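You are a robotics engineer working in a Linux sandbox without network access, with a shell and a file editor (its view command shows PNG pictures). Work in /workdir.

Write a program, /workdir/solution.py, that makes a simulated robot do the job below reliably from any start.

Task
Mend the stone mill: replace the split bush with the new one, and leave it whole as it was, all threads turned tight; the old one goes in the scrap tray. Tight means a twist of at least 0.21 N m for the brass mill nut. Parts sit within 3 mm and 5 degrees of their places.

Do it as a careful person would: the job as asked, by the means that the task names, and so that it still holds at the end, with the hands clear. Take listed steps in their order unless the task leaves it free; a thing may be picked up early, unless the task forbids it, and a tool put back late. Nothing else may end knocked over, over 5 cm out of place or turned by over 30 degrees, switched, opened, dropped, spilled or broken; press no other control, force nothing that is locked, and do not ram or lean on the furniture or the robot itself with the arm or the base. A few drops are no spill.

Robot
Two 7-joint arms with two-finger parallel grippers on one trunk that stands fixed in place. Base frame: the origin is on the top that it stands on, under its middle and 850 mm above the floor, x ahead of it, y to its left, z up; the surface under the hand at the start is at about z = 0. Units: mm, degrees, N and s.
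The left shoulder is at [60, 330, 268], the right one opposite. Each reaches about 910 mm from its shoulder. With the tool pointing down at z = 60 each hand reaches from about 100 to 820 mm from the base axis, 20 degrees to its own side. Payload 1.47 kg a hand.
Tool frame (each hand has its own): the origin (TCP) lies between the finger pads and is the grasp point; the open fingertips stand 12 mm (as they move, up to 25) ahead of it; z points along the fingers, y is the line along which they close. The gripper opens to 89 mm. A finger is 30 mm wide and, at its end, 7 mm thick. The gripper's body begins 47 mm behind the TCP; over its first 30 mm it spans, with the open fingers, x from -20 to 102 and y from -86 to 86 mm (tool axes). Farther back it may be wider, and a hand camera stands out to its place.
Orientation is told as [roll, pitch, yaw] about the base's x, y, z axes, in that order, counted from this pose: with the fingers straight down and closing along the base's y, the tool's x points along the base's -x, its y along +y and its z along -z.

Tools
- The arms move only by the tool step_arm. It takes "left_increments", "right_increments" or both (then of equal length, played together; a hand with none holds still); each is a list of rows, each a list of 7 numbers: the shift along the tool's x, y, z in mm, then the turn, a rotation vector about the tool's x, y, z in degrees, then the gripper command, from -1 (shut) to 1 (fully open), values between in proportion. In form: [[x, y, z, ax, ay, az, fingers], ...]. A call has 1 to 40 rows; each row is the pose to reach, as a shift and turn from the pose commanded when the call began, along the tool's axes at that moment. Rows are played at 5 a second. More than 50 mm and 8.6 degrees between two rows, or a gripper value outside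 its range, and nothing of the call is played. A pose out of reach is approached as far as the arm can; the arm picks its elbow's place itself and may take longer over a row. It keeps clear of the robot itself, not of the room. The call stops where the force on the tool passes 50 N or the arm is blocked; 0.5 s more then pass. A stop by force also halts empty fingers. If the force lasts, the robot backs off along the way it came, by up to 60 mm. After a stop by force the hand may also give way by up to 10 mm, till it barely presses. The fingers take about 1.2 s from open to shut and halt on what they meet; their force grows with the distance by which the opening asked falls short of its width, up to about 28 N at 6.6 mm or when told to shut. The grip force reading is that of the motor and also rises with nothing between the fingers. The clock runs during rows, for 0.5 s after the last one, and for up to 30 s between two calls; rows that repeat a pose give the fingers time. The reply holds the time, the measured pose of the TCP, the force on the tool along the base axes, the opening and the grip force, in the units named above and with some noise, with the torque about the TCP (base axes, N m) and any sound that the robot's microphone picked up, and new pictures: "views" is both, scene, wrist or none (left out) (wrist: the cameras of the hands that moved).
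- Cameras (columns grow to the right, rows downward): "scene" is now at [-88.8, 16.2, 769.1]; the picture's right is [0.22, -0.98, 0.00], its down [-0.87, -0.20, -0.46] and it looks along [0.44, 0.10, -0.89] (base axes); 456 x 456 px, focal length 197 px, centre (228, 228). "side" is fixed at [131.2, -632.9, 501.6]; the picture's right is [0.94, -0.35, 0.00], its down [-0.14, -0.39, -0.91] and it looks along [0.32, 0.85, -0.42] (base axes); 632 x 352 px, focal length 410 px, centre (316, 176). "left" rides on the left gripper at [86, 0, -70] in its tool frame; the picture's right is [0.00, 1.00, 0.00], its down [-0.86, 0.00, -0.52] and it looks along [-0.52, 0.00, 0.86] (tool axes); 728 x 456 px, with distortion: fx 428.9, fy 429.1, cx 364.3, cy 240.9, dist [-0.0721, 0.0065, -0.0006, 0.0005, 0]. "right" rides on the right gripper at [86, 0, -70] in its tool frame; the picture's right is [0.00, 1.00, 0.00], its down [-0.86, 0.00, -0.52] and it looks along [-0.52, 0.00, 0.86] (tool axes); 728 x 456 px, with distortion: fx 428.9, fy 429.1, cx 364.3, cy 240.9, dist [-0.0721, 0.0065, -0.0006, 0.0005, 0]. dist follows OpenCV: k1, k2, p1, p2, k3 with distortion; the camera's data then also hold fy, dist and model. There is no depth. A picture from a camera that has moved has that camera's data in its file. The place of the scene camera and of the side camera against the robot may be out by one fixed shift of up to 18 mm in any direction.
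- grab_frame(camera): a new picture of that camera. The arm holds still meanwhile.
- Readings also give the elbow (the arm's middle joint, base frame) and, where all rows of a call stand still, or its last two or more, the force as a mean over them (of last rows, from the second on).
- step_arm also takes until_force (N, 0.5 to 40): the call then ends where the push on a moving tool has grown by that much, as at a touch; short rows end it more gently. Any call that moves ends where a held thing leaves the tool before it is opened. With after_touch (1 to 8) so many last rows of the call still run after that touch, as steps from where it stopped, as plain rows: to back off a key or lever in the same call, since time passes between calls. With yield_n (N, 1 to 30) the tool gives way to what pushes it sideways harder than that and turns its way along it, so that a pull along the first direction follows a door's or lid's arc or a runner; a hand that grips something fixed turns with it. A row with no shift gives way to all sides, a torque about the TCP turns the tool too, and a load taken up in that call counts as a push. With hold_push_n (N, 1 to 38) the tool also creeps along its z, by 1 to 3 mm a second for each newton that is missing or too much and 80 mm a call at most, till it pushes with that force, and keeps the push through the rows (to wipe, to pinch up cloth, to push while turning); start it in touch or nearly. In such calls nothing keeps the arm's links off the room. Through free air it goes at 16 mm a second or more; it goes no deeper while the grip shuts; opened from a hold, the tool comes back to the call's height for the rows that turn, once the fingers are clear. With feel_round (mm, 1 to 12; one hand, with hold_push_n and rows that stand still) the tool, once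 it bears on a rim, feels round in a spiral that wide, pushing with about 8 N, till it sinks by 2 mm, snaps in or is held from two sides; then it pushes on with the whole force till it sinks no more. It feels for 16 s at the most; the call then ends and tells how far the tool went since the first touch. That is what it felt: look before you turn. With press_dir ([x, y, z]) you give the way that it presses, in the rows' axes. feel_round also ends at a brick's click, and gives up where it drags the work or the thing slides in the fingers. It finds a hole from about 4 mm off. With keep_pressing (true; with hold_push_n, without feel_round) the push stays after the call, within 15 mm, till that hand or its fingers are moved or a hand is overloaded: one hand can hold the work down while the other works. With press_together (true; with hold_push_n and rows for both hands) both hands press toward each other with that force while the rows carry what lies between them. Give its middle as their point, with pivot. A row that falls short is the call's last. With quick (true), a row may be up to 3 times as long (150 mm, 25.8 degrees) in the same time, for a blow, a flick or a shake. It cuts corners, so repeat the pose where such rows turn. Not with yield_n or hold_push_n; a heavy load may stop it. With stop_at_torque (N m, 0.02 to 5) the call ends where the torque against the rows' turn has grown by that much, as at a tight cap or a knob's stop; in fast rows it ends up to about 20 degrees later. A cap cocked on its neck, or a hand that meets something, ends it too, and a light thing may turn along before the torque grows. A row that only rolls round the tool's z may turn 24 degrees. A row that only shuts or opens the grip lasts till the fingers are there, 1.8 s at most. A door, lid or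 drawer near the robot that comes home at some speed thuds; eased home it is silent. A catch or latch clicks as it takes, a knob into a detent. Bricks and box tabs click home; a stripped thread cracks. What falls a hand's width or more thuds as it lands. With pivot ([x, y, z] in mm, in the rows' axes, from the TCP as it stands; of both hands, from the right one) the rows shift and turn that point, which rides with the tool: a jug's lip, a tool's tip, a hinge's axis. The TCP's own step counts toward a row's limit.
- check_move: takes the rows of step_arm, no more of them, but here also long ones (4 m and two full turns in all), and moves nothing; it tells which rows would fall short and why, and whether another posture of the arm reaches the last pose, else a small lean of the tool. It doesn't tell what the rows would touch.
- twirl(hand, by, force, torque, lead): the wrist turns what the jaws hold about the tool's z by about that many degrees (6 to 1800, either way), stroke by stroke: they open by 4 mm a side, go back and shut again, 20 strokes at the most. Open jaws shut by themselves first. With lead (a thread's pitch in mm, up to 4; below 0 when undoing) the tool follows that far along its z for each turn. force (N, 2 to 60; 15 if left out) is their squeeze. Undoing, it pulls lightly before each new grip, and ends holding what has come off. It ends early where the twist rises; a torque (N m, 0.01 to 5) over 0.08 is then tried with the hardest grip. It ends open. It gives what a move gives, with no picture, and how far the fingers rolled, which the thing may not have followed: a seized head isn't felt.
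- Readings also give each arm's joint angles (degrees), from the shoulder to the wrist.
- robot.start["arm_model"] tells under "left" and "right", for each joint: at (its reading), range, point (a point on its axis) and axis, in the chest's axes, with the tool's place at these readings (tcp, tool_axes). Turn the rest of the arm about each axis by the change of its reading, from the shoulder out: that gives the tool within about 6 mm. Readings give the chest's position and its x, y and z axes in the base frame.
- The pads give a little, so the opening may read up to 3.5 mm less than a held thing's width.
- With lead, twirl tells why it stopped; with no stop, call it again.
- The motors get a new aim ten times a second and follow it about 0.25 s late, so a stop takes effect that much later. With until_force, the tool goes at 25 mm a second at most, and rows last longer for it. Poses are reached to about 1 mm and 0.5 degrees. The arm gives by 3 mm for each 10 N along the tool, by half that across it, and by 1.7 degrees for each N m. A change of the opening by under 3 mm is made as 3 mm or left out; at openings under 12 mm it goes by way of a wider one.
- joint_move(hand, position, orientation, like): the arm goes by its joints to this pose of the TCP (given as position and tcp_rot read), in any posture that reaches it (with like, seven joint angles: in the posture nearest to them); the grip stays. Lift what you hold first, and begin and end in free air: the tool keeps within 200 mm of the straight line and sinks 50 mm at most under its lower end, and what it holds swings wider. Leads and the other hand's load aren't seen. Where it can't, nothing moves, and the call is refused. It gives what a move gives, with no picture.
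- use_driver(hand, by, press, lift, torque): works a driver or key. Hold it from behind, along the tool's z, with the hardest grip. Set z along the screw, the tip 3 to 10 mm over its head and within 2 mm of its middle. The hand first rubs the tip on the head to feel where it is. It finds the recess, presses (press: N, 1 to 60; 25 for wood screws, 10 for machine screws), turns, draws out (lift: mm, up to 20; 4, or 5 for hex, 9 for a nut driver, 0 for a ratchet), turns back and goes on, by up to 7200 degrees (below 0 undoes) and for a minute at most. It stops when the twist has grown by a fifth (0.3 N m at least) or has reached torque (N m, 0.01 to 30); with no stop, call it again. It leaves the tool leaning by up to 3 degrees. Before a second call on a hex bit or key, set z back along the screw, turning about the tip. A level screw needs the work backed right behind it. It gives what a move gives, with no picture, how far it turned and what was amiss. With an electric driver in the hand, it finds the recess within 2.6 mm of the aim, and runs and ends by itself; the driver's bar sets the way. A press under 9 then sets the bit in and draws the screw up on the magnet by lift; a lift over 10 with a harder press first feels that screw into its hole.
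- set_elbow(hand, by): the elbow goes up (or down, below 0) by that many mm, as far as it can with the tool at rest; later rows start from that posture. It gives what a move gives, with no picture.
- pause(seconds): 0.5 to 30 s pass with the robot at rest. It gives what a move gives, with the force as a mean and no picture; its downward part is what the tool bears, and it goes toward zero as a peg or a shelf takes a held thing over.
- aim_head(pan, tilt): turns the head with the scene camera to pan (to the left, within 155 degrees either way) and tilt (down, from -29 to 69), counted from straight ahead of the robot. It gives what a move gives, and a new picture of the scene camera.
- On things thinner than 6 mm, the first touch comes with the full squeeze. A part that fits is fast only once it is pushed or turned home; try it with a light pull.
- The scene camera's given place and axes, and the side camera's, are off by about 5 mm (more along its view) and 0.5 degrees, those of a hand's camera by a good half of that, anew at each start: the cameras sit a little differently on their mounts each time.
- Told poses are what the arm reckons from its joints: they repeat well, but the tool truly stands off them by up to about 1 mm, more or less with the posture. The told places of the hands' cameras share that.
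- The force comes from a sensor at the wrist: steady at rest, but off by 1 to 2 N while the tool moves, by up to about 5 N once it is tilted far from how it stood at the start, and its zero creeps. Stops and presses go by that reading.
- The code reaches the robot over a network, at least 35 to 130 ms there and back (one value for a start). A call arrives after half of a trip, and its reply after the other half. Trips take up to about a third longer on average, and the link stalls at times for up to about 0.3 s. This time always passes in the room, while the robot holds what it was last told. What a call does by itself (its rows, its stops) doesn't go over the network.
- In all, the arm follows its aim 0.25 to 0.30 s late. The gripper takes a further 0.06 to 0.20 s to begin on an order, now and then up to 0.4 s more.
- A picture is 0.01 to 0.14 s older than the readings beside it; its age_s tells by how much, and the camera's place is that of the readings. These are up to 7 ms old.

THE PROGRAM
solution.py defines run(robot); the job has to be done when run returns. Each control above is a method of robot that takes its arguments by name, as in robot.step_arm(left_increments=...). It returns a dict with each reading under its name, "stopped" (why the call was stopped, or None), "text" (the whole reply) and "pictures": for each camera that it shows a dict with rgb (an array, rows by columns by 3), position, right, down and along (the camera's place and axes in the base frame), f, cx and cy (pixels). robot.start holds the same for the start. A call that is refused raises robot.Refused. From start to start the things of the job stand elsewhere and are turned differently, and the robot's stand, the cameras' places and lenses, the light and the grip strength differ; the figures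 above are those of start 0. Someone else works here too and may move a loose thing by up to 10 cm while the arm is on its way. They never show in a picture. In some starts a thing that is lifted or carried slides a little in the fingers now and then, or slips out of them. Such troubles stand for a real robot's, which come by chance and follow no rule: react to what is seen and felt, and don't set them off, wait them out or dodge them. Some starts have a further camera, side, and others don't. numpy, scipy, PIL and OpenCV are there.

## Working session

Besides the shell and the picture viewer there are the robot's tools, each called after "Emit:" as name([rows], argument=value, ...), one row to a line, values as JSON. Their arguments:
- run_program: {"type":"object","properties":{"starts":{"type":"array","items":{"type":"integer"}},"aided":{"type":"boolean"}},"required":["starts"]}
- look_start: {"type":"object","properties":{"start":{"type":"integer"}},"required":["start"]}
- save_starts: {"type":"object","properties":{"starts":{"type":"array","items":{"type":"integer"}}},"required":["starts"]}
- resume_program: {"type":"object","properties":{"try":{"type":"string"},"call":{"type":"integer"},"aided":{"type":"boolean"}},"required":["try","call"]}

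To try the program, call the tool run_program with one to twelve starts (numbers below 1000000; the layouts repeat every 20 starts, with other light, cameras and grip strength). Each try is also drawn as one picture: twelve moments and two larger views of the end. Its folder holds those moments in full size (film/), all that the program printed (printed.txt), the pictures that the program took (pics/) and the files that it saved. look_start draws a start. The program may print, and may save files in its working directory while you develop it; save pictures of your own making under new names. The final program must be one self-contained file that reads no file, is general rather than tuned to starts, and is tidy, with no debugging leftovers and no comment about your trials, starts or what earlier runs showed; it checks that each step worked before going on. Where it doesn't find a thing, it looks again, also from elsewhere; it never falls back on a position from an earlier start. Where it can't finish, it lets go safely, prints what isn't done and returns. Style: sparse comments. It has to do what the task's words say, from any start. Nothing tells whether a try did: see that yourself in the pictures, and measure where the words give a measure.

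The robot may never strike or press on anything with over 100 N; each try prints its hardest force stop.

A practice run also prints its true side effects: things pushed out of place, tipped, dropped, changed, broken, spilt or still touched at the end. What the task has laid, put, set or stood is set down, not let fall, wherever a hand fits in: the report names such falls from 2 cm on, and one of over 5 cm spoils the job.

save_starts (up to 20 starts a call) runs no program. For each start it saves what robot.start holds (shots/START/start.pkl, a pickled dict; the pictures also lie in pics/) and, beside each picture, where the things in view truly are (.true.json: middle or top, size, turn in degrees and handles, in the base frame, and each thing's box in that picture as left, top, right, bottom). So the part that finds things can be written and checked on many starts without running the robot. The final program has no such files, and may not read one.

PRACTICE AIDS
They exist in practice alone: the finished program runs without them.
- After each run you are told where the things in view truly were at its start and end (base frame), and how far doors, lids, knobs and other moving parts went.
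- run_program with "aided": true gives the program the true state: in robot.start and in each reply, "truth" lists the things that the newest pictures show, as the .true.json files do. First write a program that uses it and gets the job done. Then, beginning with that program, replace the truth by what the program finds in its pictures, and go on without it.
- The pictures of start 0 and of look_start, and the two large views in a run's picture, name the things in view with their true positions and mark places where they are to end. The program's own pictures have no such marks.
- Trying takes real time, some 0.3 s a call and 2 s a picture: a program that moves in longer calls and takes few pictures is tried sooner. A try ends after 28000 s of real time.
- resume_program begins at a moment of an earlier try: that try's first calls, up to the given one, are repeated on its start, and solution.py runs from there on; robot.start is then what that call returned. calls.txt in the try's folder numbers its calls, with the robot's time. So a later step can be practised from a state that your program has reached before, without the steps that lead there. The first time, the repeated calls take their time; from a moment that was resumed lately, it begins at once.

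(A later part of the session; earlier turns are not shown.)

```bash
cd /workdir; wc -l src/*; cat src/c_arm.py src/d_bench.py
```

```text
  317 src/a_vision.py
  204 src/b_find.py
  162 src/c_arm.py
  108 src/d_bench.py
  415 src/e_hands.py
  284 src/f_job.py
 1490 total


class Mishap(Exception):
    """A step went wrong in a way that another attempt may mend."""


class OutOfReach(Mishap):
    """The other hand may do better."""


def hand_axes(camera_heading, lean=0.0):
    """Fingers down, the camera on the side of that heading, the hand's back leaning toward the camera."""
    return turn(UP, camera_heading) @ turn(ACROSS, lean) @ np.diag([1.0, -1.0, -1.0])


def lean_of(hold):
    """How far the hand leans when the part that it holds is upright."""
    return heading([-hold.axis[2], -hold.axis[0]])


def between(start, goal, step, twist=None):
    """Poses on the straight way to the goal; twist is the roll about the tool's z if not the shortest."""
    lean = rotvec(swing(start.axis, goal.axis))
    if twist is None:
        twist = roll_between(start, goal)
    n = int(max(np.linalg.norm(goal.p - start.p) / step, np.hypot(np.linalg.norm(lean), twist) / 7.5)) + 1
    return [Pose(start.p + k * (goal.p - start.p), spun(k * lean) @ start.R @ turn(UP, k * twist))
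            for k in np.arange(1, n + 1) / n]


def roll_between(start, goal):
    return heading((start.R.T @ swing(goal.axis, start.axis) @ goal.R)[:, 0])


class Arm:
    def __init__(self, robot, hand):
        self.robot, self.hand = robot, hand
        self.side = 1 if hand == 'left' else -1
        self.fix = np.zeros(6)
        self.fingers = 1.0
        self.held = self.hold = None
        self.read(robot.start)

    def read(self, reply):
        def reading(key):
            return np.array(reply[f'{self.hand}_{key}'], float)

        R = Rotation.from_euler('xyz', reading('tcp_rot'), degrees=True).as_matrix() @ np.diag([-1, 1, -1])
        self.tool = Pose(reading('position'), R)
        self.force, self.gap = reading('contact_force'), float(reading('finger_gap'))
        self.twist = -reading('torque') @ self.tool.axis
        self.swivel, self.wrist = reading('joint angles')[[2, 6]] * -self.side
        self.stopped = reply.get('stopped')

    @property
    def load(self):
        """The pose of the held part."""
        return self.tool * self.hold

    @property
    def dropped(self):
        return self.held and (self.gap < 12 or 'left the tool' in str(self.stopped))

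    def facing(self, pose):
        """The heading from the shoulder to the wrist."""
        return heading(pose([0, 0, -270])[:2] - SHOULDER[self.hand])

    def wrist_at(self, pose):
        """About what the wrist's roll would be at this pose, 0 in the middle of its range."""
        return roll_between(Pose(pose.p, hand_axes(self.facing(pose))), pose)

    def way(self, goal, step, start=None):
        """The straight way to the goal that keeps the wrist within its range."""
        start, wrist = (start, self.wrist_at(start)) if start else (self.tool, self.wrist)
        twist = roll_between(start, goal)
        wanted = self.wrist_at(goal) - wrist - wrap(self.facing(goal) - self.facing(start))
        return between(start, goal, step, twist + 360 * round((wanted - twist) / 360))

    def rows(self, poses):
        steps = [self.tool.inverse() * pose for pose in poses]
        return [[*step.p, *rotvec(step.R), self.fingers] for step in steps]

    def increments(self, rows):
        return {f'{self.hand}_increments': np.array(rows, float).tolist()}

    def step(self, rows, **options):
        """Play the rows; True if they ran to their end."""
        self.read(self.robot.step_arm(**self.increments(rows), **options))
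        if self.dropped:
            raise Mishap(f'the {self.held} slipped out of the fingers')
        return not self.stopped

    def follow(self, poses, step=40, **options):
        path = [p for a, b in zip([self.tool] + poses, poses) for p in between(a, b, step)]
        path.append(path[-1])
        while path:
            turns = np.cumsum([np.linalg.norm(rotvec(a.R.T @ b.R)) for a, b in zip([self.tool] + path, path)])
            count = min(40, int((turns < 170).sum()))
            if not self.step(self.rows(path[:count]), **options):
                return False
            path = path[count:]
        return True

    def reaches(self, *legs):
        """Whether the arm can go through these lists of poses, one after the other."""
        path = []
        for leg in legs:
            path += self.way(leg[0], 150, path[-1] if path else None)[::-6][::-1] + leg[1:]
        try:
            return 'every row is in reach' in self.robot.check_move(**self.increments(self.rows(path)))['text']
        except self.robot.Refused:
            return False

    def perch(self, toward):
        """Go high up toward that place, with the elbow upright and the wrist in the middle of its range."""
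        out = toward[:2] - SHOULDER[self.hand]
        goal = Pose([*SHOULDER[self.hand] + unit(out) * np.clip(np.linalg.norm(out), 220, 400), HIGH],
                    hand_axes(heading(out)))
        if self.tool.p[2] < HIGH - 20:
            self.follow([self.tool.at_height(HIGH)])
        try:
            self.read(self.robot.joint_move(hand=self.hand, position=goal.p.tolist(),
                                            orientation=[0, 0, float(wrap(heading(out) + 180))],
                                            like=[float(-self.side * heading(out)), -20, 0, 105, 0, 95, 0]))
        except self.robot.Refused:
            self.follow(self.way(goal, 45), 48)

    def settle(self, goal):
        """Close in on the goal; of a small error half is the arm's scatter, so only half is made up."""
        for _ in range(3):
            error = self.tool.inverse() * goal
            shift, angle = error.p, rotvec(error.R)
            if np.linalg.norm(shift * [1, 1, 0.5]) < 0.55 and np.linalg.norm(angle) < 0.7:
                return
            shift, angle = shift - np.clip(shift, -1, 1) / 2, angle - np.clip(angle, -0.6, 0.6) / 2
            self.follow([self.tool * Pose(shift, spun(angle))], 10)
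        if np.linalg.norm(goal.p - self.tool.p) > 3:
            raise Mishap(f'the {self.hand} hand did not get to its place')

    def open(self, gap):
        self.held = None
        self.fingers = min(gap / 44.4 - 1, 1.0)
        if abs(self.gap - gap) > 2:
            self.step([[0] * 6 + [self.fingers]])

    def shut(self):
        self.fingers = -1.0
        self.step([[0] * 6 + [-1]])

    def roll(self, by, lead=0.0, rate=22.0, **options):
        """Roll about the tool's z (above 0 does up), following a thread of that lead; gives how far it got."""
        before, n = self.tool, int(np.ceil(abs(by) / rate))
        self.step([[0, 0, a * lead / 360, 0, 0, a, self.fingers] for a in np.linspace(0, by, n + 1)[1:]], **options)
        return by + wrap(roll_between(before, self.tool) - by + np.sign(by) * 150) - np.sign(by) * 150

    def feel_for_hole(self, force):
        self.step([[0] * 6 + [self.fingers]] * 5, hold_push_n=force, feel_round=4,
                  press_dir=(-self.tool.R[2]).tolist())

    def look(self):
        picture = self.robot.grab_frame(camera=self.hand)['pictures'][self.hand]
        return View(picture, self.fix, self.tool, self.gap)


# What stands in the way, as upright tubes: place along the part's x, inner and outer radius, top.
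BUSH_TUBES = [(0, 0, 17, 3), (0, 0, 11, 20), (0, 0, 11, 38), (0, 0, 11, 56)]
TUBES = {
    'bed': [(0, 0, 104, 30), (0, 91, 104, 48), (0, 0, 51, 52), (0, 0, 4, 120), (-118, 0, 24, 48)],
    'stone': [(0, 0, 50, 34), (0, 0, 24, 52), (58, 0, 13, 26), (HANDLE, 0, 14, 26), (HANDLE, 0, 9, 67)],
    'nut': [(0, 0, 15.5, 2), (0, 0, 15.5, 19)],
    'new bush': BUSH_TUBES,
    'old bush': BUSH_TUBES,
}


@cache
def finger_points(gap):
    return np.vstack([box(np.linspace(-15, 15, 5), (-gap / 2 - y, gap / 2 + y), (tip_reach(gap) - z,))
                      for y, z in ((0, 0), (4, 0), (8, 0), (8, 6), (15, 11), (15, 25), (28, 40))])


@cache
def body_points():
    palm = box(np.linspace(-20, 102, 12), np.linspace(-86, 86, 16), (-47,))
    back = box((-45, 0, 45, 110), (-70, -35, 0, 35, 70), (-85, -130))
    wrist = box((-50, 0, 70), (-70, -35, 0, 35, 70), (-200, -260, -320))
    return np.vstack([palm[(palm[:, 0] < 40) | (np.abs(palm[:, 1]) < 55)], back, wrist])


def hand_points(gap):
    """Points on the underside of the hand, in the tool frame."""
    return np.vstack([finger_points(gap), body_points()])


@cache
def part_points(name):
    if name != 'stone':
        return np.vstack(SHAPE[name])
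    return np.vstack([*SHAPE['stone'], *SHAPE['crank'], lathe([(r, 0) for r in (4, 16, 28, 40)])])


class Bench:
    """Where the things on the table are believed to be."""

    def __init__(self, mill):
        self.board = mill
        self.at = {'bed': mill, 'stone': mill.at_height(BED_TOP), 'nut': mill.at_height(NUT_SEAT),
                   'old bush': mill.at_height(BED_TOP)}

    def height(self, points, margin=0.0, without=()):
        """The top of whatever lies within the margin of each point, seen from above."""
        along, across, _ = self.board.inverse()(points).T
        top = np.where((np.abs(along) < 310 + margin) & (np.abs(across) < 115 + margin), BOARD, 0.0)
        top = np.maximum(top, np.clip(1.4 * (margin - across - 126), 0, 270))   # the leaflet on its stand
        top = np.maximum(top, 225.0 * (across < -118) * (along > 100))          # the scale's pan
        top = np.maximum(top, 110.0 * (np.abs(along) > 420 - margin))           # other people's things
        for name, pose in self.at.items():
            if name in without:
                continue
            if name == 'tray':
                x, y, _ = np.abs(pose.inverse()(points)).T
                out = np.maximum(x - 50, y - 60)
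                top = np.maximum(top, np.where(out < -6 - margin, TRAY_FLOOR, TRAY_RIM) * (out < margin))
                continue
            x, inner, outer, z = np.array(TUBES[name], float).T
            centres = pose(np.c_[x, 0 * x, z])
            r = cdist(points[:, :2], centres[:, :2])
            levels = centres[:, 2] + outer * np.sin(np.radians(pose.tilt))
            top = np.maximum(top, (levels * ((r >= inner - margin) & (r <= outer + margin))).max(1))
        return top

    def clearance(self, points, margin, without=()):
        return float(np.min(points[:, 2] - self.height(points, margin, without)))

    def support(self, name, pose):
        """The height of what the part would stand on there."""
        return float(self.height(pose(lathe([(0, 0), (8, 0)])), 0, (name,)).max())

    def on_spindle(self, pose):
        return apart(pose, self.at['bed']) < 6 and pose.tilt < 15 and pose.p[2] < SPINDLE_TOP + 3

    def within(self, point):
        """Whether the point lies where a part could have got to."""
        along, across, _ = self.board.inverse()(point)
        return -10 < point[2] < 160 and across > -150 and abs(along) < 480

    def in_tray(self, pose):
        x, y, z = np.abs(self.at['tray'].inverse()(pose([0, 0, 28])))
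        return x < 45 and y < 55 and z < 38

    def free_places(self, name, pose, shoulder):
        """A few places on the board for the part, turned as it is now: roomy, near and handy ones first."""
        axes = turn(UP, heading(pose.R[:, 0]))
        points = part_points(name)[::2] @ axes.T
        spare = 15 * (pose.tilt > 20 and name != 'stone')
        radius = TUBES[name][0][2] + spare
        loose = [other.p for key, other in self.at.items() if key not in (name, 'bed', 'tray') and other.p[2] < 30]
        rated = []
        grid = box(np.arange(radius - 300, 301 - radius, 10), np.arange(radius - 108, 109 - radius, 8), [0])
        for p in self.board(grid):
            room = next((m for m in (26, 18, 10) if self.height(points + p, m + spare, [name]).max() <= BOARD), 0)
            if room:
                crowding = sum(max(0, 110 - np.hypot(*(points + p - other)[:, :2].T).min()) for other in loose)
                strain = max(0, abs(np.linalg.norm(p[:2] - shoulder) - 430) - 160)
                rated.append((np.linalg.norm(p[:2] - pose.p[:2]) - 4 * room + crowding + 2 * strain, Pose(p, axes)))
        places = []
        for _, place in sorted(rated, key=lambda r: r[0]):
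            if all(apart(place, other) > 60 for other in places):
                places.append(place)
        return places[:12 if spare else 6]
```

```bash
cd /workdir; cat src/e_hands.py
```

```text
# Width, opening to ask for, height of the grip on the part, and how far ahead of the TCP that point lies.
GRIP = {'nut': (30, 42, 9.5, 18.5), 'stone': (48, 70, 44, 16),
        'new bush': (22, 42, 38, 10), 'old bush': (22, 42, 38, 10)}
TOUCH = {'nut': 2.5, 'stone': 6.0, 'new bush': 2.5, 'old bush': 2.5}
STANDOFF, MARGIN = 55.0, 22.0


def backed(tool, by=STANDOFF):
    return tool * Pose(-by * UP)


def upright(pose):
    return Pose(pose.p, swing(pose.axis, UP) @ pose.R)


def turned_alike(a, b):
    return a.axis @ b.axis > 0.99 and a.R[:, 0] @ b.R[:, 0] > 0.8


def unlike(tools, most):
    """The first few of the tool poses that are not turned much like an earlier one."""
    kept = []
    for tool in tools:
        if not any(turned_alike(tool, other) for other in kept):
            kept.append(tool)
            yield tool
            if len(kept) == most:
                return


def pinched(hold):
    """Whether the fingers hold the part anyhow, as where room is short, and not square by its sides."""
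    return abs(hold.axis[1]) > 0.2


def jaws(name, hold):
    """The width of a part so held, and the opening to ask for."""
    return (56, 68) if pinched(hold) and name.endswith('bush') else GRIP[name][:2]


def placing_lean(name, hold):
    """The hand's lean for setting down a part so held: upright, nearly so, or else on its side."""
    lean = 0.0 if pinched(hold) else lean_of(hold)
    if name == 'nut':
        left = np.clip(abs(lean) - 45, 0, 92) if abs(lean) < 168 else abs(lean)
    elif abs(lean) > (50 if name == 'old bush' else 85):
        left = 90
    else:
        left = np.clip(abs(lean) - 45, 0, 15)
    return lean - np.sign(lean) * left


def fit_for_work(name, hold):
    return name == 'old bush' or not pinched(hold) and abs(lean_of(hold)) < (4 if name == 'nut' else 33)


def attitudes(name, pose):
    """Ways to turn the hand to the part, each with a cost: square to its sides, and to a fallen one anyhow."""
    if name == 'stone':
        ways = product((0, 15, -15, 30, -30, 60, -60), range(-30, 21, 10))
        return [(abs(spin) / 3, pose.R @ hand_axes(spin, lean)) for spin, lean in ways]
    axes = turn(UP, heading(pose.axis)) @ turn(ACROSS, pose.tilt)
    ways = list(product([axes], range(0, 360, 15), range(-180, 180, 5 if pose.tilt > 20 else 10)))
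    if pose.tilt > 20:
        level, spins = (np.eye(3), range(0, 360, 6)) if name == 'nut' else (axes @ turn(ACROSS, -90), (90, -90))
        ways += product([level], spins, range(-30, 31, 15))
    return [(0, R @ hand_axes(spin, lean)) for R, spin, lean in ways]


class Handling:
    """Finding, taking, carrying and setting down the parts."""

    def __init__(self, robot):
        self.robot = robot
        self.left, self.right = Arm(robot, 'left'), Arm(robot, 'right')
        self.bench = None
        self.mislaid = set()
        self.blocked = []   # grasps, measured from the part's middle, at which the fingers met something

    def other(self, arm):
        return self.left if arm is self.right else self.right

    def rest(self, arm):
        place = np.array([330, 600 * arm.side, HIGH])
        if np.linalg.norm(arm.tool.p - place) > 20:
            arm.perch(place)

    def take_over(self, arm):
        self.rest(self.other(arm))
        if apart(arm.tool, self.bench.board) > 420 and arm.tool.p[2] > HIGH - 20:
            arm.perch(self.bench.board([150 * arm.side, 0, 0]))

    def travel(self, arm, goal):
        """Go over whatever is in the way, and with a part in hand no higher than need be."""
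        points, step = hand_points(arm.gap), 15 if arm.held else 35
        if arm.held:
            points = np.vstack([points, arm.hold(part_points(arm.held))])
        way = [arm.tool] + arm.way(goal, step)
        need = np.array([p.p[2] + MARGIN - self.bench.clearance(p(points), 16, [arm.held]) for p in way])
        need[0], need[-1] = (min(need[k], way[k].p[2]) for k in (0, -1))
        need = np.max([need, np.r_[need[1:], 0], np.r_[0, need[:-1]]], axis=0)
        if not arm.held:
            need = np.maximum(need, [p.p[2] for p in way])
        level = np.minimum(np.maximum.accumulate(need), np.maximum.accumulate(need[::-1])[::-1])
        if not arm.follow([p.at_height(z) for p, z in zip(way, level)] + [goal], 1.3 * step):
            raise Mishap(f'the {arm.hand} hand was stopped on its way')
        if np.linalg.norm(arm.tool.p - goal.p) > 8:
            raise Mishap(f'the {arm.hand} hand fell short')

    def mask_rival(self, view, name):
        """The view with the other brass part masked out."""
        rival = {'nut': 'new bush', 'new bush': 'nut'}.get(name)
        if rival in self.bench.at.keys() - self.mislaid:
            view.hide(SHAPE[rival], self.bench.at[rival], 2)
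        return view

    def views_round(self, arm, name, point, height, slope, wrists):
        """Views of the point from several sides."""
        for wrist in wrists:
            for share in (1, 0.55):
                R = hand_axes(arm.facing(Pose(point + 500 * UP)) - share * wrist)
                pose = Pose(point + height * UP + R[:, 0] * (slope * (height + 70) - 86), R)
                pose = pose.shifted(UP * max(0, 30 - self.bench.clearance(pose(hand_points(89)), 25)))
                if arm.reaches([pose]):
                    self.travel(arm, pose)
                    yield self.mask_rival(arm.look(), name)
                    break

    def screened(self, view, name, point):
        return view.screened(lambda points: self.bench.height(points, 0, {name} | self.mislaid), point)

    def make_out(self, views, name, points):
        """The poses of the part that the views suggest about these points, the likeliest first."""
        rated = []
        for point in filter(self.bench.within, points):
            screened = [self.screened(view, name, point) for view in views]
            pose, rating = pose_about(screened, name, point)
            if rating > 0.6 and self.bench.within(pose(core(name))) and pose(core(name))[2] > 5:
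                rated.append((rating, self.levelled(screened, name, pose)))
        return [pose for _, pose in sorted(rated, key=lambda r: -r[0])]

    def levelled(self, views, name, pose):
        """The pose made upright, and put on what is under it, if that fits the views as well."""
        if pose.tilt > 20:
            return pose
        level = pose.turned(swing(pose.axis, UP), pose([0, 0, MIDDLE[name]]))
        floor = BED_TOP if self.bench.on_spindle(level) else self.bench.support(name, level)
        grounded = abs(level.p[2] - floor) < 4
        found, miss = refine(views, name, level.at_height(floor) if grounded else level,
                             [10, 10, 0 if grounded else 5, 0, 0, 10 * (name == 'stone')])
        return found if miss < refine(views, name, pose, [10, 10, 5, 10, 10, 10])[1] + 0.25 else pose

    def look_over(self, arm, name, place):
        """The part's pose if it is about that place, or None; a closer look settles how a fallen one lies."""
        views = self.views_round(arm, name, place, 210, 0.45, (0, 100, -100))
        if name == 'tray':
            return next(filter(None, (spot_in(view, name, self.bench.board, 480) for view in views)), None)
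        views = list(views)
        for found in self.make_out(views, name, glimpses(views, name))[:2]:
            if found.tilt < 5 and name != 'nut':
                return found
            self.bench.at[name] = found
            closer = list(self.views_round(arm, name, found(core(name)), 110, 0.85, (-135, -45, 45, 135)))
            confirmed = self.make_out(views + closer, name, [found(core(name))])
            if confirmed:
                return confirmed[0]
        return None

    def search(self, arm, name):
        """Look for the part where it was last, then all over the board and before it."""
        bench = self.bench
        arm.open(85)
        places = [bench.board([along * arm.side, across, 0]) for across in (0, 170) for along in (220, 0, -220)]
        if name in bench.at:
            last = bench.at[name].at_height(30).p
            places = [last] + sorted(places, key=lambda p: np.linalg.norm(p - last))
        for place in places:
            found = self.look_over(arm, name, place)
            if found:
                bench.at[name] = found
                self.mislaid.discard(name)
                return
        raise OutOfReach(f'the {name} is nowhere to be seen')

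    def locate(self, arm, name):
        if name in self.mislaid or name not in self.bench.at:
            self.search(arm, name)
        return self.bench.at[name]

    def see(self, view, name):
        """Bring the part's pose up to date from a close view; False if it isn't about where it should be."""
        believed = self.bench.at[name]
        if self.bench.on_spindle(believed):
            self.follow_mill(view)
            spread = [0, 0, 0, 0, 0, 20] if name == 'stone' else [3, 3, 0, 0, 0, 0]
            found, miss = refine([view], name, self.bench.at[name], spread)
            found = found if miss < 2.5 else None
        else:
            view = self.screened(self.mask_rival(view, name), name, believed(core(name)))
            found = spot_in(view, name, believed, 150)
        if found:
            self.bench.at[name] = found
        else:
            self.mislaid.add(name)
        return bool(found)

    def follow_mill(self, view):
        """Update the mill's axis, and with it all that is on the spindle."""
        bed = self.bench.at['bed']
        centre = view.rim_centre(bed.p, 12)
        if centre is None:
            centre = view.rim_centre(bed.p, 120)
        if centre is None:
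            raise Mishap('the bed of the mill is not in sight')
        for name in [key for key, pose in self.bench.at.items() if self.bench.on_spindle(pose)]:
            self.bench.at[name] = Pose([*centre, self.bench.at[name].p[2]], self.bench.at[name].R)

    def clear(self, tool, name, pose, margin, gap=1):
        """Whether that gap stays under the hand as it comes to the part at this pose and shuts on it."""
        width, opening = jaws(name, tool.inverse() * pose)
        fingers = np.vstack([finger_points(opening), finger_points(width)])
        stacked = [key for key, other in self.bench.at.items() if key in GRIP and apart(other, pose) < 6]
        way = [backed(tool, by) for by in (0, 25, STANDOFF)]
        return all(self.bench.clearance(np.vstack([hand(points) for hand in way]), room, [name] + stacked) > gap
                   for points, room in ((fingers, margin), (body_points(), 8)))

    def was_blocked(self, tool, name):
        offset = tool.p - self.bench.at[name](MIDDLE[name] * UP)
        return any(turned_alike(tool, other) and np.linalg.norm(offset - other.p) < 3 for other in self.blocked)

    def grasps(self, arm, name, pose):
        """Tool poses that would grip the part at this pose and touch nothing else, the handiest first."""
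        rated = []
        for cost, R in attitudes(name, pose):
            hold = Pose(pose.p, R.T @ pose.R)
            slant, placing = Pose(pose.p, -R).tilt, placing_lean(name, hold)
            wrist = abs(arm.wrist_at(Pose(pose.p, R))) if max(slant, abs(placing)) < 78 else 180
            if wrist < 165:
                height, depth = (MIDDLE[name], 16) if pinched(hold) else GRIP[name][2:]
                cost += np.hypot(slant, placing) + 60 * abs(R[2, 1]) + wrist / 12 + 100 * (wrist > 150)
                askew = abs(placing - lean_of(hold)) * (name != 'old bush')
                cost += 200 if pinched(hold) else askew + 100 * (askew > 100)
                rated += [(cost + 4 * abs(aside) + ahead - depth, Pose(pose(height * UP) - R @ [aside, 0, ahead], R))
                          for aside, ahead in product((0, 4, -4, 8, -8), {depth, 19})]
        rated.sort(key=lambda r: r[0])
        tools = [tool for _, tool in rated if not self.was_blocked(tool, name)]
        return (tool for margin in (2.5, 0.5, -1.5) for tool in tools if self.clear(tool, name, pose, margin))

    def placings(self, arm, name, hold, place):
        """Tool poses that would put a part so held at the place, the handiest first."""
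        lean = placing_lean(name, hold)
        hand = Pose(np.zeros(3), hand_axes(0, lean))
        part = hand * hold
        lowest = part(part_points(name))[:, 2].min()
        foot = np.r_[part(MIDDLE[name] * UP)[:2], np.clip(hand(hand_points(30))[:, 2].min(), lowest - 7, lowest)]
        headings = [heading(place.R[:, 0]) - heading(part.R[:, 0])] if name == 'stone' else range(0, 360, 15)
        tools = [Pose(place.p - turn(UP, h) @ foot, hand_axes(h, lean)) for h in headings]
        tools.sort(key=lambda tool: abs(arm.wrist_at(tool) - arm.wrist) / 2 + abs(arm.wrist_at(tool)))
        for tool in tools:
            needed, laid = [tool], tool * hold
            if laid.tilt > 60 and name != 'old bush':   # on its side, it has to be taken up once more
                needed.append(Pose(laid(MIDDLE[name] * UP) + 19 * UP, hand_axes(heading(laid.axis), 15)))
            if all(abs(arm.wrist_at(t)) < 150 and self.clear(t, name, laid, 4, -1) for t in needed):
                yield tool

    def placing(self, arm, name, hold, places, *legs):
        """The first tool pose in reach, after those legs, that puts the part at one of the places; or None."""
        for place in places:
            for tool in unlike(self.placings(arm, name, hold, place), 8):
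                if arm.reaches(*legs, [tool.shifted(60 * UP), tool, backed(tool)]):
                    return tool
        return None

    def grasp(self, arm, name, place):
        """A grasp in reach with which the part can go to the place, or else aside; or None."""
        pose = self.bench.at[name]
        aside = self.bench.free_places(name, pose, SHOULDER[arm.hand])
        for tool in unlike(self.grasps(arm, name, pose), 70):
            hold = tool.inverse() * pose
            leg = [backed(tool).shifted(60 * UP), backed(tool), tool, tool.shifted(80 * UP)]
            places = [place] if place and fit_for_work(name, hold) else aside
            if arm.reaches(leg) and self.placing(arm, name, hold, places, leg):
                return tool
        return None

    def approach(self, arm, name, place=None):
        """Bring the open hand to just before the part, and give the pose that grips it."""
        for _ in range(4):
            believed = self.locate(arm, name)
            tool = self.grasp(arm, name, place) if abs(arm.swivel) < 70 else None
            if tool is None:
                arm.perch(believed.p)
                tool = self.grasp(arm, name, place)
            if tool is None:
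                self.mislaid.add(name)
                raise OutOfReach(f'the {arm.hand} hand cannot get at the {name}')
            arm.open(jaws(name, tool.inverse() * believed)[1])
            self.travel(arm, backed(tool))
            if self.see(arm.look(), name):
                change = self.bench.at[name] * believed.inverse()
                if apart(self.bench.at[name], believed) < 6 and np.linalg.norm(rotvec(change.R)) < 10:
                    return change * tool
        raise Mishap(f'the {name} does not stay in sight')

    def grip(self, arm, name, tool):
        arm.settle(backed(tool))
        if not arm.follow([tool], 5, until_force=5) and np.linalg.norm(arm.tool.p - tool.p) > 3:
            self.mislaid.add(name)
            self.blocked.append(tool.shifted(-self.bench.at[name](MIDDLE[name] * UP)))
            raise Mishap(f'the fingers met something on their way to the {name}')
        self.blocked.clear()
        arm.settle(tool)
        self.shut_on(arm, name)

    def shut_on(self, arm, name):
        arm.shut()
        hold = arm.tool.inverse() * self.bench.at[name]
        if not (-12 if pinched(hold) else -5) < arm.gap - jaws(name, hold)[0] < (6 if pinched(hold) else 3):
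            self.mislaid.add(name)
            raise Mishap(f'the fingers missed the {name}')

    def note_hold(self, arm, name):
        """Take the gripped part as held: by its sides, the fingers have centred it and squared it up."""
        hold = arm.tool.inverse() * self.bench.at[name]
        if not pinched(hold):
            grip = hold(GRIP[name][2] * UP)
            hold = hold.turned(swing(hold.axis, hold.axis * [1, 0, 1]), grip).shifted(-grip[1] * ACROSS)
        arm.held, arm.hold = name, hold

    def lift(self, arm):
        """Raise the held part off its support, or off the spindle."""
        start, name = arm.tool, arm.held
        rise = MARGIN + (SPINDLE_TOP - arm.load.p[2] if self.bench.on_spindle(arm.load) else 0)
        arm.follow([start.shifted(3 * UP)], 2)
        if not arm.follow([start.shifted(max(rise, 6) * UP)], 5, until_force=12):
            arm.follow([start], 5, until_force=20)
            arm.open(jaws(name, arm.hold)[1])
            self.mislaid.add(name)
            raise Mishap(f'the {name} is caught')

    def pick(self, arm, name, place=None):
        """Take the part to bring it to the place; where it lies awkwardly, stand it up and take it anew."""
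        for _ in range(5):
            self.grip(arm, name, self.approach(arm, name, place))
            self.note_hold(arm, name)
            self.lift(arm)
            if place is None or fit_for_work(name, arm.hold):
                return
            self.put_aside(arm)
        raise Mishap(f'the {name} does not stand up')

    def look_past_load(self, arm):
        """A view with the held part masked out; a slide of the part in the fingers is noted."""
        view = arm.look()
        if not pinched(arm.hold) and abs(lean_of(arm.hold)) < 33:
            arm.hold = slid_hold(view, arm.held, arm.hold) or arm.hold
        view.hide(SHAPE[arm.held], arm.load, 5)
        return view

    def carry(self, arm, places, above):
        """Bring the held part over the first of the places in reach; gives the tool pose there and a view."""
        for _ in range(3):
            hold = arm.hold
            tool = self.placing(arm, arm.held, hold, places)
            if tool is None:
                break
            self.travel(arm, tool.shifted(above * UP))
            view = self.look_past_load(arm)
            if arm.hold is hold:
                return tool, view
        raise OutOfReach(f'the {arm.held} cannot be brought to its place')

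    def set_down(self, arm, tool):
        """Lower the held part until it bears, and let go."""
        arm.follow([tool.shifted(8 * UP)], 5, until_force=TOUCH[arm.held] + 1.5)
        if arm.follow([tool.shifted(-15 * UP)], 2, until_force=TOUCH[arm.held]):
            raise Mishap(f'the {arm.held} did not touch down')
        pose = arm.load.at_height((tool * arm.hold).p[2])
        self.release(arm, upright(pose).at_height(self.bench.support(arm.held, pose)) if pose.tilt < 45 else pose)

    def release(self, arm, pose):
        name = arm.held
        self.bench.at[name] = pose
        arm.open(jaws(name, arm.hold)[1])
        arm.follow([backed(arm.tool)], 15)
        if fit_for_work(name, arm.hold):
            self.see(arm.look(), name)
        else:
            self.mislaid.add(name)

    def put_aside(self, arm):
        """Set the held part down on a free place of the board."""
        places = self.bench.free_places(arm.held, arm.load, SHOULDER[arm.hand])
        self.set_down(arm, self.carry(arm, places, MARGIN)[0])

    def recover(self, arm):
        """After a mishap: note what was dropped, set down what is still held, and back off."""
        name = arm.held
        if name and not arm.dropped:
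            try:
                if self.bench.on_spindle(arm.load):
                    self.lift(arm)
                self.put_aside(arm)
            except Exception:
                if arm.held and not arm.dropped:
                    with suppress(Mishap):
                        arm.follow([arm.tool.at_height(20)], 4, until_force=5)
        if arm.held:
            self.bench.at[name] = arm.load
        if name:
            self.mislaid.add(name)
        arm.open(max(arm.gap + 16 * (arm.fingers == -1), 30))
        arm.follow([backed(arm.tool)], 15)
```

```bash
cd /workdir; cat src/f_job.py; cat dev/build.sh
```

```text
STROKE, THREAD = 270.0, 2320.0   # degrees: one sweep of the wrist, and the nut's whole way
TIGHT = 0.27                     # N m


class Job(Handling):
    def __init__(self, robot):
        super().__init__(robot)
        self.stone_axes = None
        self.threaded = True
        self.foiled = set()
        self.undone = 0.0
        self.unloaded = self.untwisted = self.tightness = 0.0

    def steps(self):
        right, left = self.right, self.left
        return [('find the mill', right, self.find_board),
                ('set up the left camera', left, self.set_up_camera),
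                ('find the new bush', left, lambda arm: self.locate(arm, 'new bush')),
                ('set up the right camera', right, self.set_up_camera),
                ('find the scrap tray', right, lambda arm: self.locate(arm, 'tray')),
                ('take off the nut', right, self.take_off_nut),
                ('take off the top stone', right, lambda arm: self.clear_away(arm, 'stone')),
                ('put the split bush in the scrap tray', right, self.scrap_old_bush),
                ('fit the new bush', left, lambda arm: self.slide_on(arm, 'new bush')),
                ('put the top stone back', right, lambda arm: self.slide_on(arm, 'stone')),
                ('screw the nut on tight', right, self.fit_nut)]

    def find_board(self, _):
        self.rest(self.left)
        self.rest(self.right)
        for pan, tilt in ((0, 62), (35, 55), (-35, 55), (0, 40)):
            mill = find_mill(View(self.robot.aim_head(pan=pan, tilt=tilt)['pictures']['scene']))
            if mill:
                self.bench = Bench(mill)
                return
        raise Mishap('the mill is not in sight')

    def set_up_camera(self, arm):
        """Look at the seated nut from several sides to learn its place and how the hand's camera sits."""
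        bench = self.bench
        arm.open(70)
        arm.fix, sightings = np.zeros(6), []
        for wrist, height, aside in ((0, 290, 0), (-90, 215, 60), (-90, 175, 0), (0, 170, 0), (90, 175, 0),
                                     (90, 215, -60)):
            nut = bench.at['nut']
            R = hand_axes(arm.facing(nut.shifted(400 * UP)) - wrist)
            pose = Pose(nut.at_height(height).p + aside * R[:, 1], R)
            if arm.reaches([pose]):
                self.travel(arm, pose)
                view = arm.look()
                nut = spot_in(view, 'nut', nut, 150)
                if nut:
                    sightings += matching(view, 'nut', nut, 0.6)[:1]
                    bench.at['nut'] = nut
        if len(sightings) < 4:
            self.rest(arm)
            raise Mishap('the nut is not in sight')
        arm.fix, nut, miss = calibrate(sightings, bench.at['nut'])
        if miss > 1.2:
            raise Mishap('the views of the nut disagree')
        if apart(nut, bench.board) < 35:
            bench.board = Pose(nut.at_height(BOARD).p, bench.board.R)
        for name in ('bed', 'stone', 'old bush', 'nut'):
            bench.at[name] = Pose([*nut.p[:2], bench.at[name].p[2]], bench.board.R)
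        views = [view for view, _, _ in sightings[:4]]
        bench.at['stone'] = refine(views, 'stone', bench.at['stone'], [0, 0, 0, 0, 0, 30])[0]
        self.stone_axes = bench.at['stone'].R

    def seat(self, name):
        return Pose(self.bench.at['bed'].p, self.stone_axes).at_height(NUT_SEAT if name == 'nut' else BED_TOP)

    def seated(self, arm, name):
        error = self.seat(name).inverse() * self.locate(arm, name)
        return np.linalg.norm(error.p) < 3 and (name != 'stone' or abs(heading(error.R[:, 0])) < 4)

    def threaded_nut(self):
        """The nut's pose as the turns so far give it."""
        return self.seat('nut').shifted(UP * np.clip(self.undone, 0, THREAD) * PITCH / 360)

    def nut_grip(self, arm):
        _, _, height, depth = GRIP['nut']
        return Pose(self.threaded_nut()((height + depth) * UP), hand_axes(heading(arm.tool.R[:, 0])))

    def regrip_nut(self, arm, wrist):
        self.bench.at['nut'] = self.threaded_nut()
        arm.open(GRIP['nut'][1])
        if abs(wrist - arm.wrist) > 3:
            arm.roll(wrist - arm.wrist)
        arm.settle(self.nut_grip(arm))
        self.untwisted = arm.twist
        self.shut_on(arm, 'nut')

    def nut_holds(self, arm):
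        """Pull lightly: True if the thread holds the nut, and then the hand is back where it was."""
        start = arm.tool
        for rise in (2.5, 2.0):
            arm.step(arm.rows([arm.tool.shifted(rise * UP)] * 3))
            if arm.force[2] < self.unloaded - 3.2:
                arm.step(arm.rows([arm.tool.shifted(-rise * UP)]))
                return True
        return arm.tool.p[2] < start.p[2] + 2

    def unscrew(self, arm):
        """Undo the nut stroke by stroke until it comes away in the hand."""
        self.approach(arm, 'nut')
        arm.roll(STROKE / 2 - arm.wrist)
        self.unloaded = arm.force[2]
        self.grip(arm, 'nut', self.nut_grip(arm))
        self.undone -= arm.roll(-20, rate=2)
        for _ in range(16):
            self.undone -= arm.roll(-STROKE / 2 - arm.wrist, PITCH)
            hold = arm.tool.inverse() * Pose(arm.tool.at_height(self.threaded_nut().p[2]).p)
            if not self.nut_holds(arm):
                self.threaded = False
                arm.held, arm.hold = 'nut', hold
                return self.lift(arm)
            self.regrip_nut(arm, STROKE / 2)
        raise Mishap('the nut does not come off')

    def clear_away(self, arm, name):
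        for _ in range(5):
            pose = self.locate(arm, name)
            if pose.tilt < 5 and abs(pose.p[2] - BOARD) < 3:
                return
            self.pick(arm, name)
            self.put_aside(arm)
        raise Mishap(f'the {name} does not stand on the board')

    def take_off_nut(self, arm):
        """Stand the nut on the board; if it has fallen where neither hand gets at it, the stone comes off first."""
        try:
            if self.bench.on_spindle(self.locate(arm, 'nut')):
                self.unscrew(arm)
                self.put_aside(arm)
            self.clear_away(arm, 'nut')
        except OutOfReach:
            self.foiled.add(arm)
            if arm.held or self.threaded or len(self.foiled) < 2 or not self.bench.on_spindle(self.bench.at['stone']):
                raise
            self.clear_away(arm, 'stone')
            self.clear_away(arm, 'nut')

    def scrap_old_bush(self, arm):
        bench = self.bench
        self.locate(arm, 'tray')
        for _ in range(5):
            if not arm.held and bench.in_tray(self.locate(arm, 'old bush')):
                return
            place = bench.at['tray'].at_height(TRAY_FLOOR)
            if not arm.held:
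                self.pick(arm, 'old bush', place)
            tool, view = self.carry(arm, [place], 45)
            if not self.see(view, 'tray'):
                raise Mishap('the tray is not where it was')
            if apart(bench.at['tray'], place) < 12:
                self.set_down(arm, tool)
        raise Mishap('the split bush is not in the tray')

    def over_spindle(self, arm, name):
        """Fetch the part and hold it above the spindle."""
        self.pick(arm, name, self.seat(name))
        lean = lean_of(arm.hold)
        for _ in range(3):
            seat = self.seat(name)
            self.follow_mill(self.carry(arm, [seat], SPINDLE_TOP + MARGIN - seat.p[2])[1])
            if abs(lean_of(arm.hold) - lean) > (12 if name == 'stone' else 4):
                raise Mishap(f'the {name} has turned in the fingers')
            if apart(self.seat(name), seat) < 5:
                return
        raise Mishap('the mill does not keep its place')

    def line_up(self, arm):
        axes = self.stone_axes if arm.held == 'stone' else upright(arm.load).R
        for above in (10, 4):
            arm.settle(Pose(self.bench.at['bed'].p, axes).at_height(SPINDLE_TOP + above) * arm.hold.inverse())

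    def slide_on(self, arm, name):
        if self.seated(arm, name):
            return
        self.over_spindle(arm, name)
        self.line_up(arm)
        for push, feel in ((1.5, False), (4, True), (4, True), (4, False)):
            arm.follow([arm.tool.shifted(UP * (BED_TOP - 10 - arm.load.p[2]))], 3, until_force=TOUCH[name] + push)
            if arm.load.p[2] < BED_TOP + 6:
                self.release(arm, Pose(self.seat(name).p, upright(arm.load).R))
                if self.seated(arm, name):
                    return
                break
            if feel:
                arm.feel_for_hole(8)
            if apart(arm.load, self.seat(name)) > 6:
                break
        raise Mishap(f'the {name} does not go onto the spindle')

    def start_nut(self, arm):
        self.over_spindle(arm, 'nut')
        self.unloaded = arm.force[2]
        for _ in range(3):
            arm.roll(-STROKE / 2 - arm.wrist)
            self.line_up(arm)
            arm.follow([arm.tool.shifted(-16 * UP)], 1.5, until_force=TOUCH['nut'])
            if arm.load.p[2] > THREAD_START + 2:
                arm.feel_for_hole(6)
            turned = arm.roll(STROKE / 2 - arm.wrist, PITCH, rate=12, hold_push_n=4, stop_at_torque=0.15)
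            if self.nut_holds(arm):
                self.threaded, self.undone, arm.held = True, THREAD - turned, None
                return
            self.lift(arm)
        raise Mishap('the nut does not take the thread')

    def run_nut_down(self, arm):
        """One stroke: brisk, or slow once little thread is left; True if the nut seems to bear."""
        self.regrip_nut(arm, -STROKE / 2)
        for by, rate in [(STROKE, 22)] if self.undone > 1.6 * STROKE else [(STROKE / 2, 4)] * 2:
            self.undone -= arm.roll(by, PITCH, rate, stop_at_torque=0.08)
            if arm.stopped or arm.twist - self.untwisted > 0.08:
                return True
        return False

    def tighten(self, arm):
        """Turn in small steps up to the twist wanted, on which the fingers may slip; False if the nut is still free."""
        self.tightness = 0.0
        for _ in range(4):
            self.regrip_nut(arm, min(arm.wrist, 60))
            twists = [0.0]
            for _ in range(20):
                arm.roll(np.clip(15 * (TIGHT + 0.05 - twists[-1]), 1, 2.5))
                twists.append(arm.twist - self.untwisted)
                self.tightness = max(self.tightness, np.mean(twists[-2:]))
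                if self.tightness >= TIGHT:
                    return True
                if len(twists) > 5 and self.tightness < 0.06:
                    return False
            if self.tightness >= TIGHT - 0.03:
                return True
        raise Mishap('the nut does not get tight')

    def fit_nut(self, arm):
        if self.threaded:
            self.approach(arm, 'nut')
        else:
            self.take_off_nut(arm)
            self.slide_on(arm, 'stone')
            self.start_nut(arm)
        if not any(self.run_nut_down(arm) and self.tighten(arm) for _ in range(18)):
            raise Mishap('the nut does not come down')
        arm.open(GRIP['nut'][1])
        arm.follow([backed(arm.tool)], 15)
        view = arm.look()
        self.follow_mill(view)
        nut, miss = refine([view], 'nut', self.seat('nut'), [0, 0, 8, 0, 0, 0])
        if miss < 2.5 and nut.p[2] > NUT_SEAT + 2.5:
            self.bench.at['nut'], self.undone = nut, (nut.p[2] - NUT_SEAT) * 360 / PITCH
            self.take_off_nut(arm)
            raise Mishap('the nut jammed above its seat')

    def attempt(self, arm, action):
        for _ in range(12):
            try:
                if self.bench:
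                    self.take_over(arm)
                action(arm)
                return True
            except Exception as mishap:
                print('Trying again:', mishap)
                self.recover(arm)
                if isinstance(mishap, OutOfReach):
                    arm = self.other(arm)
        return False


def run(robot):
    job = Job(robot)
    steps = job.steps()
    while steps and job.attempt(*steps[0][1:]):
        steps.pop(0)
    job.rest(job.right)
    job.rest(job.left)
    if steps:
        print('Not done:', '; '.join(text for text, _, _ in steps))
    else:
        print(f'The mill is mended, with a twist of {job.tightness:.2f} N m on the nut.')
#!/bin/sh
cd /workdir; cat src/[a-f]_*.py > dev/prog.py
if [ "$1" = final ]; then cp dev/prog.py solution.py; elif [ -n "$1" ]; then cat dev/prog.py dev/debug.py $2 > solution.py; fi
```

```bash
cd /workdir; dev/build.sh final; cp solution.py dev/final_014.py; grep -n "hardest press" runs/014_start67*/log.txt | head -5; cat dev/sm.sh; cat dev/z5.py; cat dev/plan3.py; cat dev/inject.py; ls runs | tail -30
```

```text
963:   #699 t872 r put_aside/set_down/_follow/follow until=2.5 [215.7 222.5 39.9] [0.7 57.0 -104.5] F [0.4 -0.5 -1.9] Tz 0.06 gap 30.0 q3,7 -17 14 the right forearm leant on something, up to 57 N | hardest press of base, trunk or arm so far: 56 N | stops so far: 2 | stopped in row 6 (right hand): the arm was blocked
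967:   #700 t873 r put_aside/set_down/release/open  [215.2 222.8 40.3] [0.6 57.2 -104.4] F [0.4 -0.6 -1.2] Tz 0.06 gap 42.2 q3,7 -17 14 the right forearm leant on something, up to 16 N | hardest press of base, trunk or arm so far: 56 N | stops so far: 2
970:   #701 t875 r set_down/release/_follow/follow  [203.2 177.1 69.5] [0.6 57.1 -104.5] F [0.5 -0.4 -1.5] Tz 0.07 gap 42.2 q3,7 -18 11 the right forearm leant on something, up to 5 N | hardest press of base, trunk or arm so far: 56 N | stops so far: 2
972:   #702 t876 r clear_away/locate/search/open  [203.3 177.2 69.4] [0.6 57.1 -104.5] F [0.5 -0.4 -1.4] Tz 0.07 gap 85.1 q3,7 -18 11 hardest press of base, trunk or arm so far: 56 N | stops so far: 2
976:   #706 t881 r views_round/travel/_follow/follow  [254.9 215.8 239.7] [0.2 -0.2 154.3] F [0.1 -0.4 -1.2] Tz 0.01 gap 85.1 q3,7 19 100 hardest press of base, trunk or arm so far: 56 N | stops so far: 2
#!/bin/sh
# summary of a run's log between two times: sm.sh RUN t0 t1
awk -v a=$2 -v b=$3 '{ if (match($0,/#[0-9]+ t[0-9]+/)) { split(substr($0,RSTART,RLENGTH),q," t"); t=q[2]+0 } if (t>=a && t<=b) print }' runs/$1/log.txt | grep "!!\|> grasp\|TRUE\|levelled\|> see\|SLID\|== STEP\|stopped in\|slid_hold.*seen \[" | awk '!/TRUE/{for(k in l)print l[k]; delete l; print; next}{l[$2]=$0}' | sed 's/stops so far: //; s/; the commanded.*//; s/the force on the tool changed by as much as was asked/touch/; s/np\.//; s/^ *//' | cut -c1-${4:-170}
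import re,glob,numpy as np
for f in sorted(glob.glob('runs/01[0124]_*/log.txt')):
    rows=[];trouble=False;pre=[];low=[]
    last={}
    for l in open(f):
        if l.startswith('!! Try') or 'INJECTED' in l: trouble=True
        m=re.match(r'\s+#\d+ t(\d+) ([lr]) (\S+) .*?\[(\S+) (\S+) (\S+)\] \[.*q3,7 (\S+) (\S+)',l)
        if m:
            x,y,z=map(float,m.group(4,5,6)); s=1 if m[2]=='r' else -1
            r=(np.hypot(x-60,y-330*s),abs(float(m[7])),m[3],m[2]); rows.append(r)
            if not trouble: pre.append(r)
            if m[3].endswith('perch') and m[2] in last and last[m[2]]<380: low.append(int(last[m[2]]))
            last[m[2]]=z
    a=min(pre); b=max(pre,key=lambda r:r[1]); c=min(rows); d=max(rows,key=lambda r:r[1])
    print(f[5:17].ljust(13),'calm: near %.0f %s %-22s swivel %.0f %-22s'%(a[0],a[3],a[2][:22],b[1],b[2][:22]),'| all: near %.0f swivel %.0f'%(c[0],d[1]),'low',low,'blocked',open(f).read().count('arm was blocked'))

_PLANS={0:[('nut','off',75),('new bush','on',70)],12:[('nut','off',70),('old bush','off',70)],3:[('nut','on',70)],
4:[('old bush','off',70),('new bush','on',108)],5:[('nut','on',135,80)],6:[('new bush','on',30),('nut','on',80)],7:[('new bush','on',170,60),('nut','on',60)],
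8:[('nut','off',60),('new bush','on',50)],9:[('old bush','off',90),('nut','on',12)],10:[('stone','off',90),('new bush','on',78)],11:[('nut','off',18),('stone','on',70)]}

# ---- practice only: let go of a part on its way, to exercise the recovery ----
_BEDS=[(335,96),(250,70),(265,15),(305,69),(246,-30),(276,-4),(286,82),(285,-30),(262,-54),(318,81),(260,-10),(254,-29),(261,-168),(350,-18),(287,90),(280,16),(268,-84),(267,-60),(255,1),(240,27)]
_S['plan']=None
_fol=Arm.follow
def _follow(s,poses,step=40,**o):
    if s.held and _sys._getframe(1).f_code.co_name=='travel':
        if _S['plan'] is None:
            b=np.array(_S['seen']['bed'][0][:2]); k=int(np.argmin(np.linalg.norm(np.array(_BEDS)-b,axis=1))); _S['plan']=list(_PLANS.get(k,[])); _p('PLAN',k,_S['plan'])
        bed=_S['job'].bench.at['bed']
        for item in _S['plan']:
            name,way,r,lean=(*item,0)[:4]
            d=np.array([apart(p*s.hold,bed) for p in poses])
            if name==s.held and ((way=='off' and d[0]<10 and d[-1]>100) or (way=='on' and d[-1]<10 and d[0]>100)):
                _S['plan'].remove(item)
                fine=[p for a,b in zip([s.tool]+poses,poses) for p in between(a,b,2)]
                at=min(fine,key=lambda p:abs(apart(p*s.hold,bed)-r))
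                k=int((d<r).sum() if way=='off' else (d>r).sum())
                _fol(s,poses[:k]+[at],step)
                if lean:
                    up=s.tool.shifted(35*UP); _fol(s,[up],step)
                    for sg in (1,-1):
                        g=up.turned(turn(up.R[:,1],sg*lean),(up*s.hold).p)
                        if _S['job'].bench.clearance(g(hand_points(50)),10,[name])>5 and s.reaches([g]): _fol(s,[g],step); break
                print('INJECTED drop of',name,way,r,_f(s.load.p))
                s.robot.step_arm(**s.increments([[0]*6+[min(1,(s.gap+(40 if name=='stone' else 24))/44.4-1)]]*2))
                s.read(s.robot.step_arm(**s.increments([[0]*6+[-1]])))
                if s.dropped: raise Mishap(f'the {s.held} slipped out of the fingers')
                return _fol(s,poses[k:],step,**o)
    return _fol(s,poses,step,**o)
Arm.follow=_follow
012_start46
012_start47
012_start48
012_start49
012_start50
012_start51
013_start112
013_start113
013_start114
013_start115
013_start116
013_start117
013_start118
013_start119
013_start120
013_start121
013_start122
013_start123
014_start121
014_start60
014_start63
014_start64
014_start65
014_start66
014_start67
014_start68
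014_start69
014_start70
014_start71
014_start72
```

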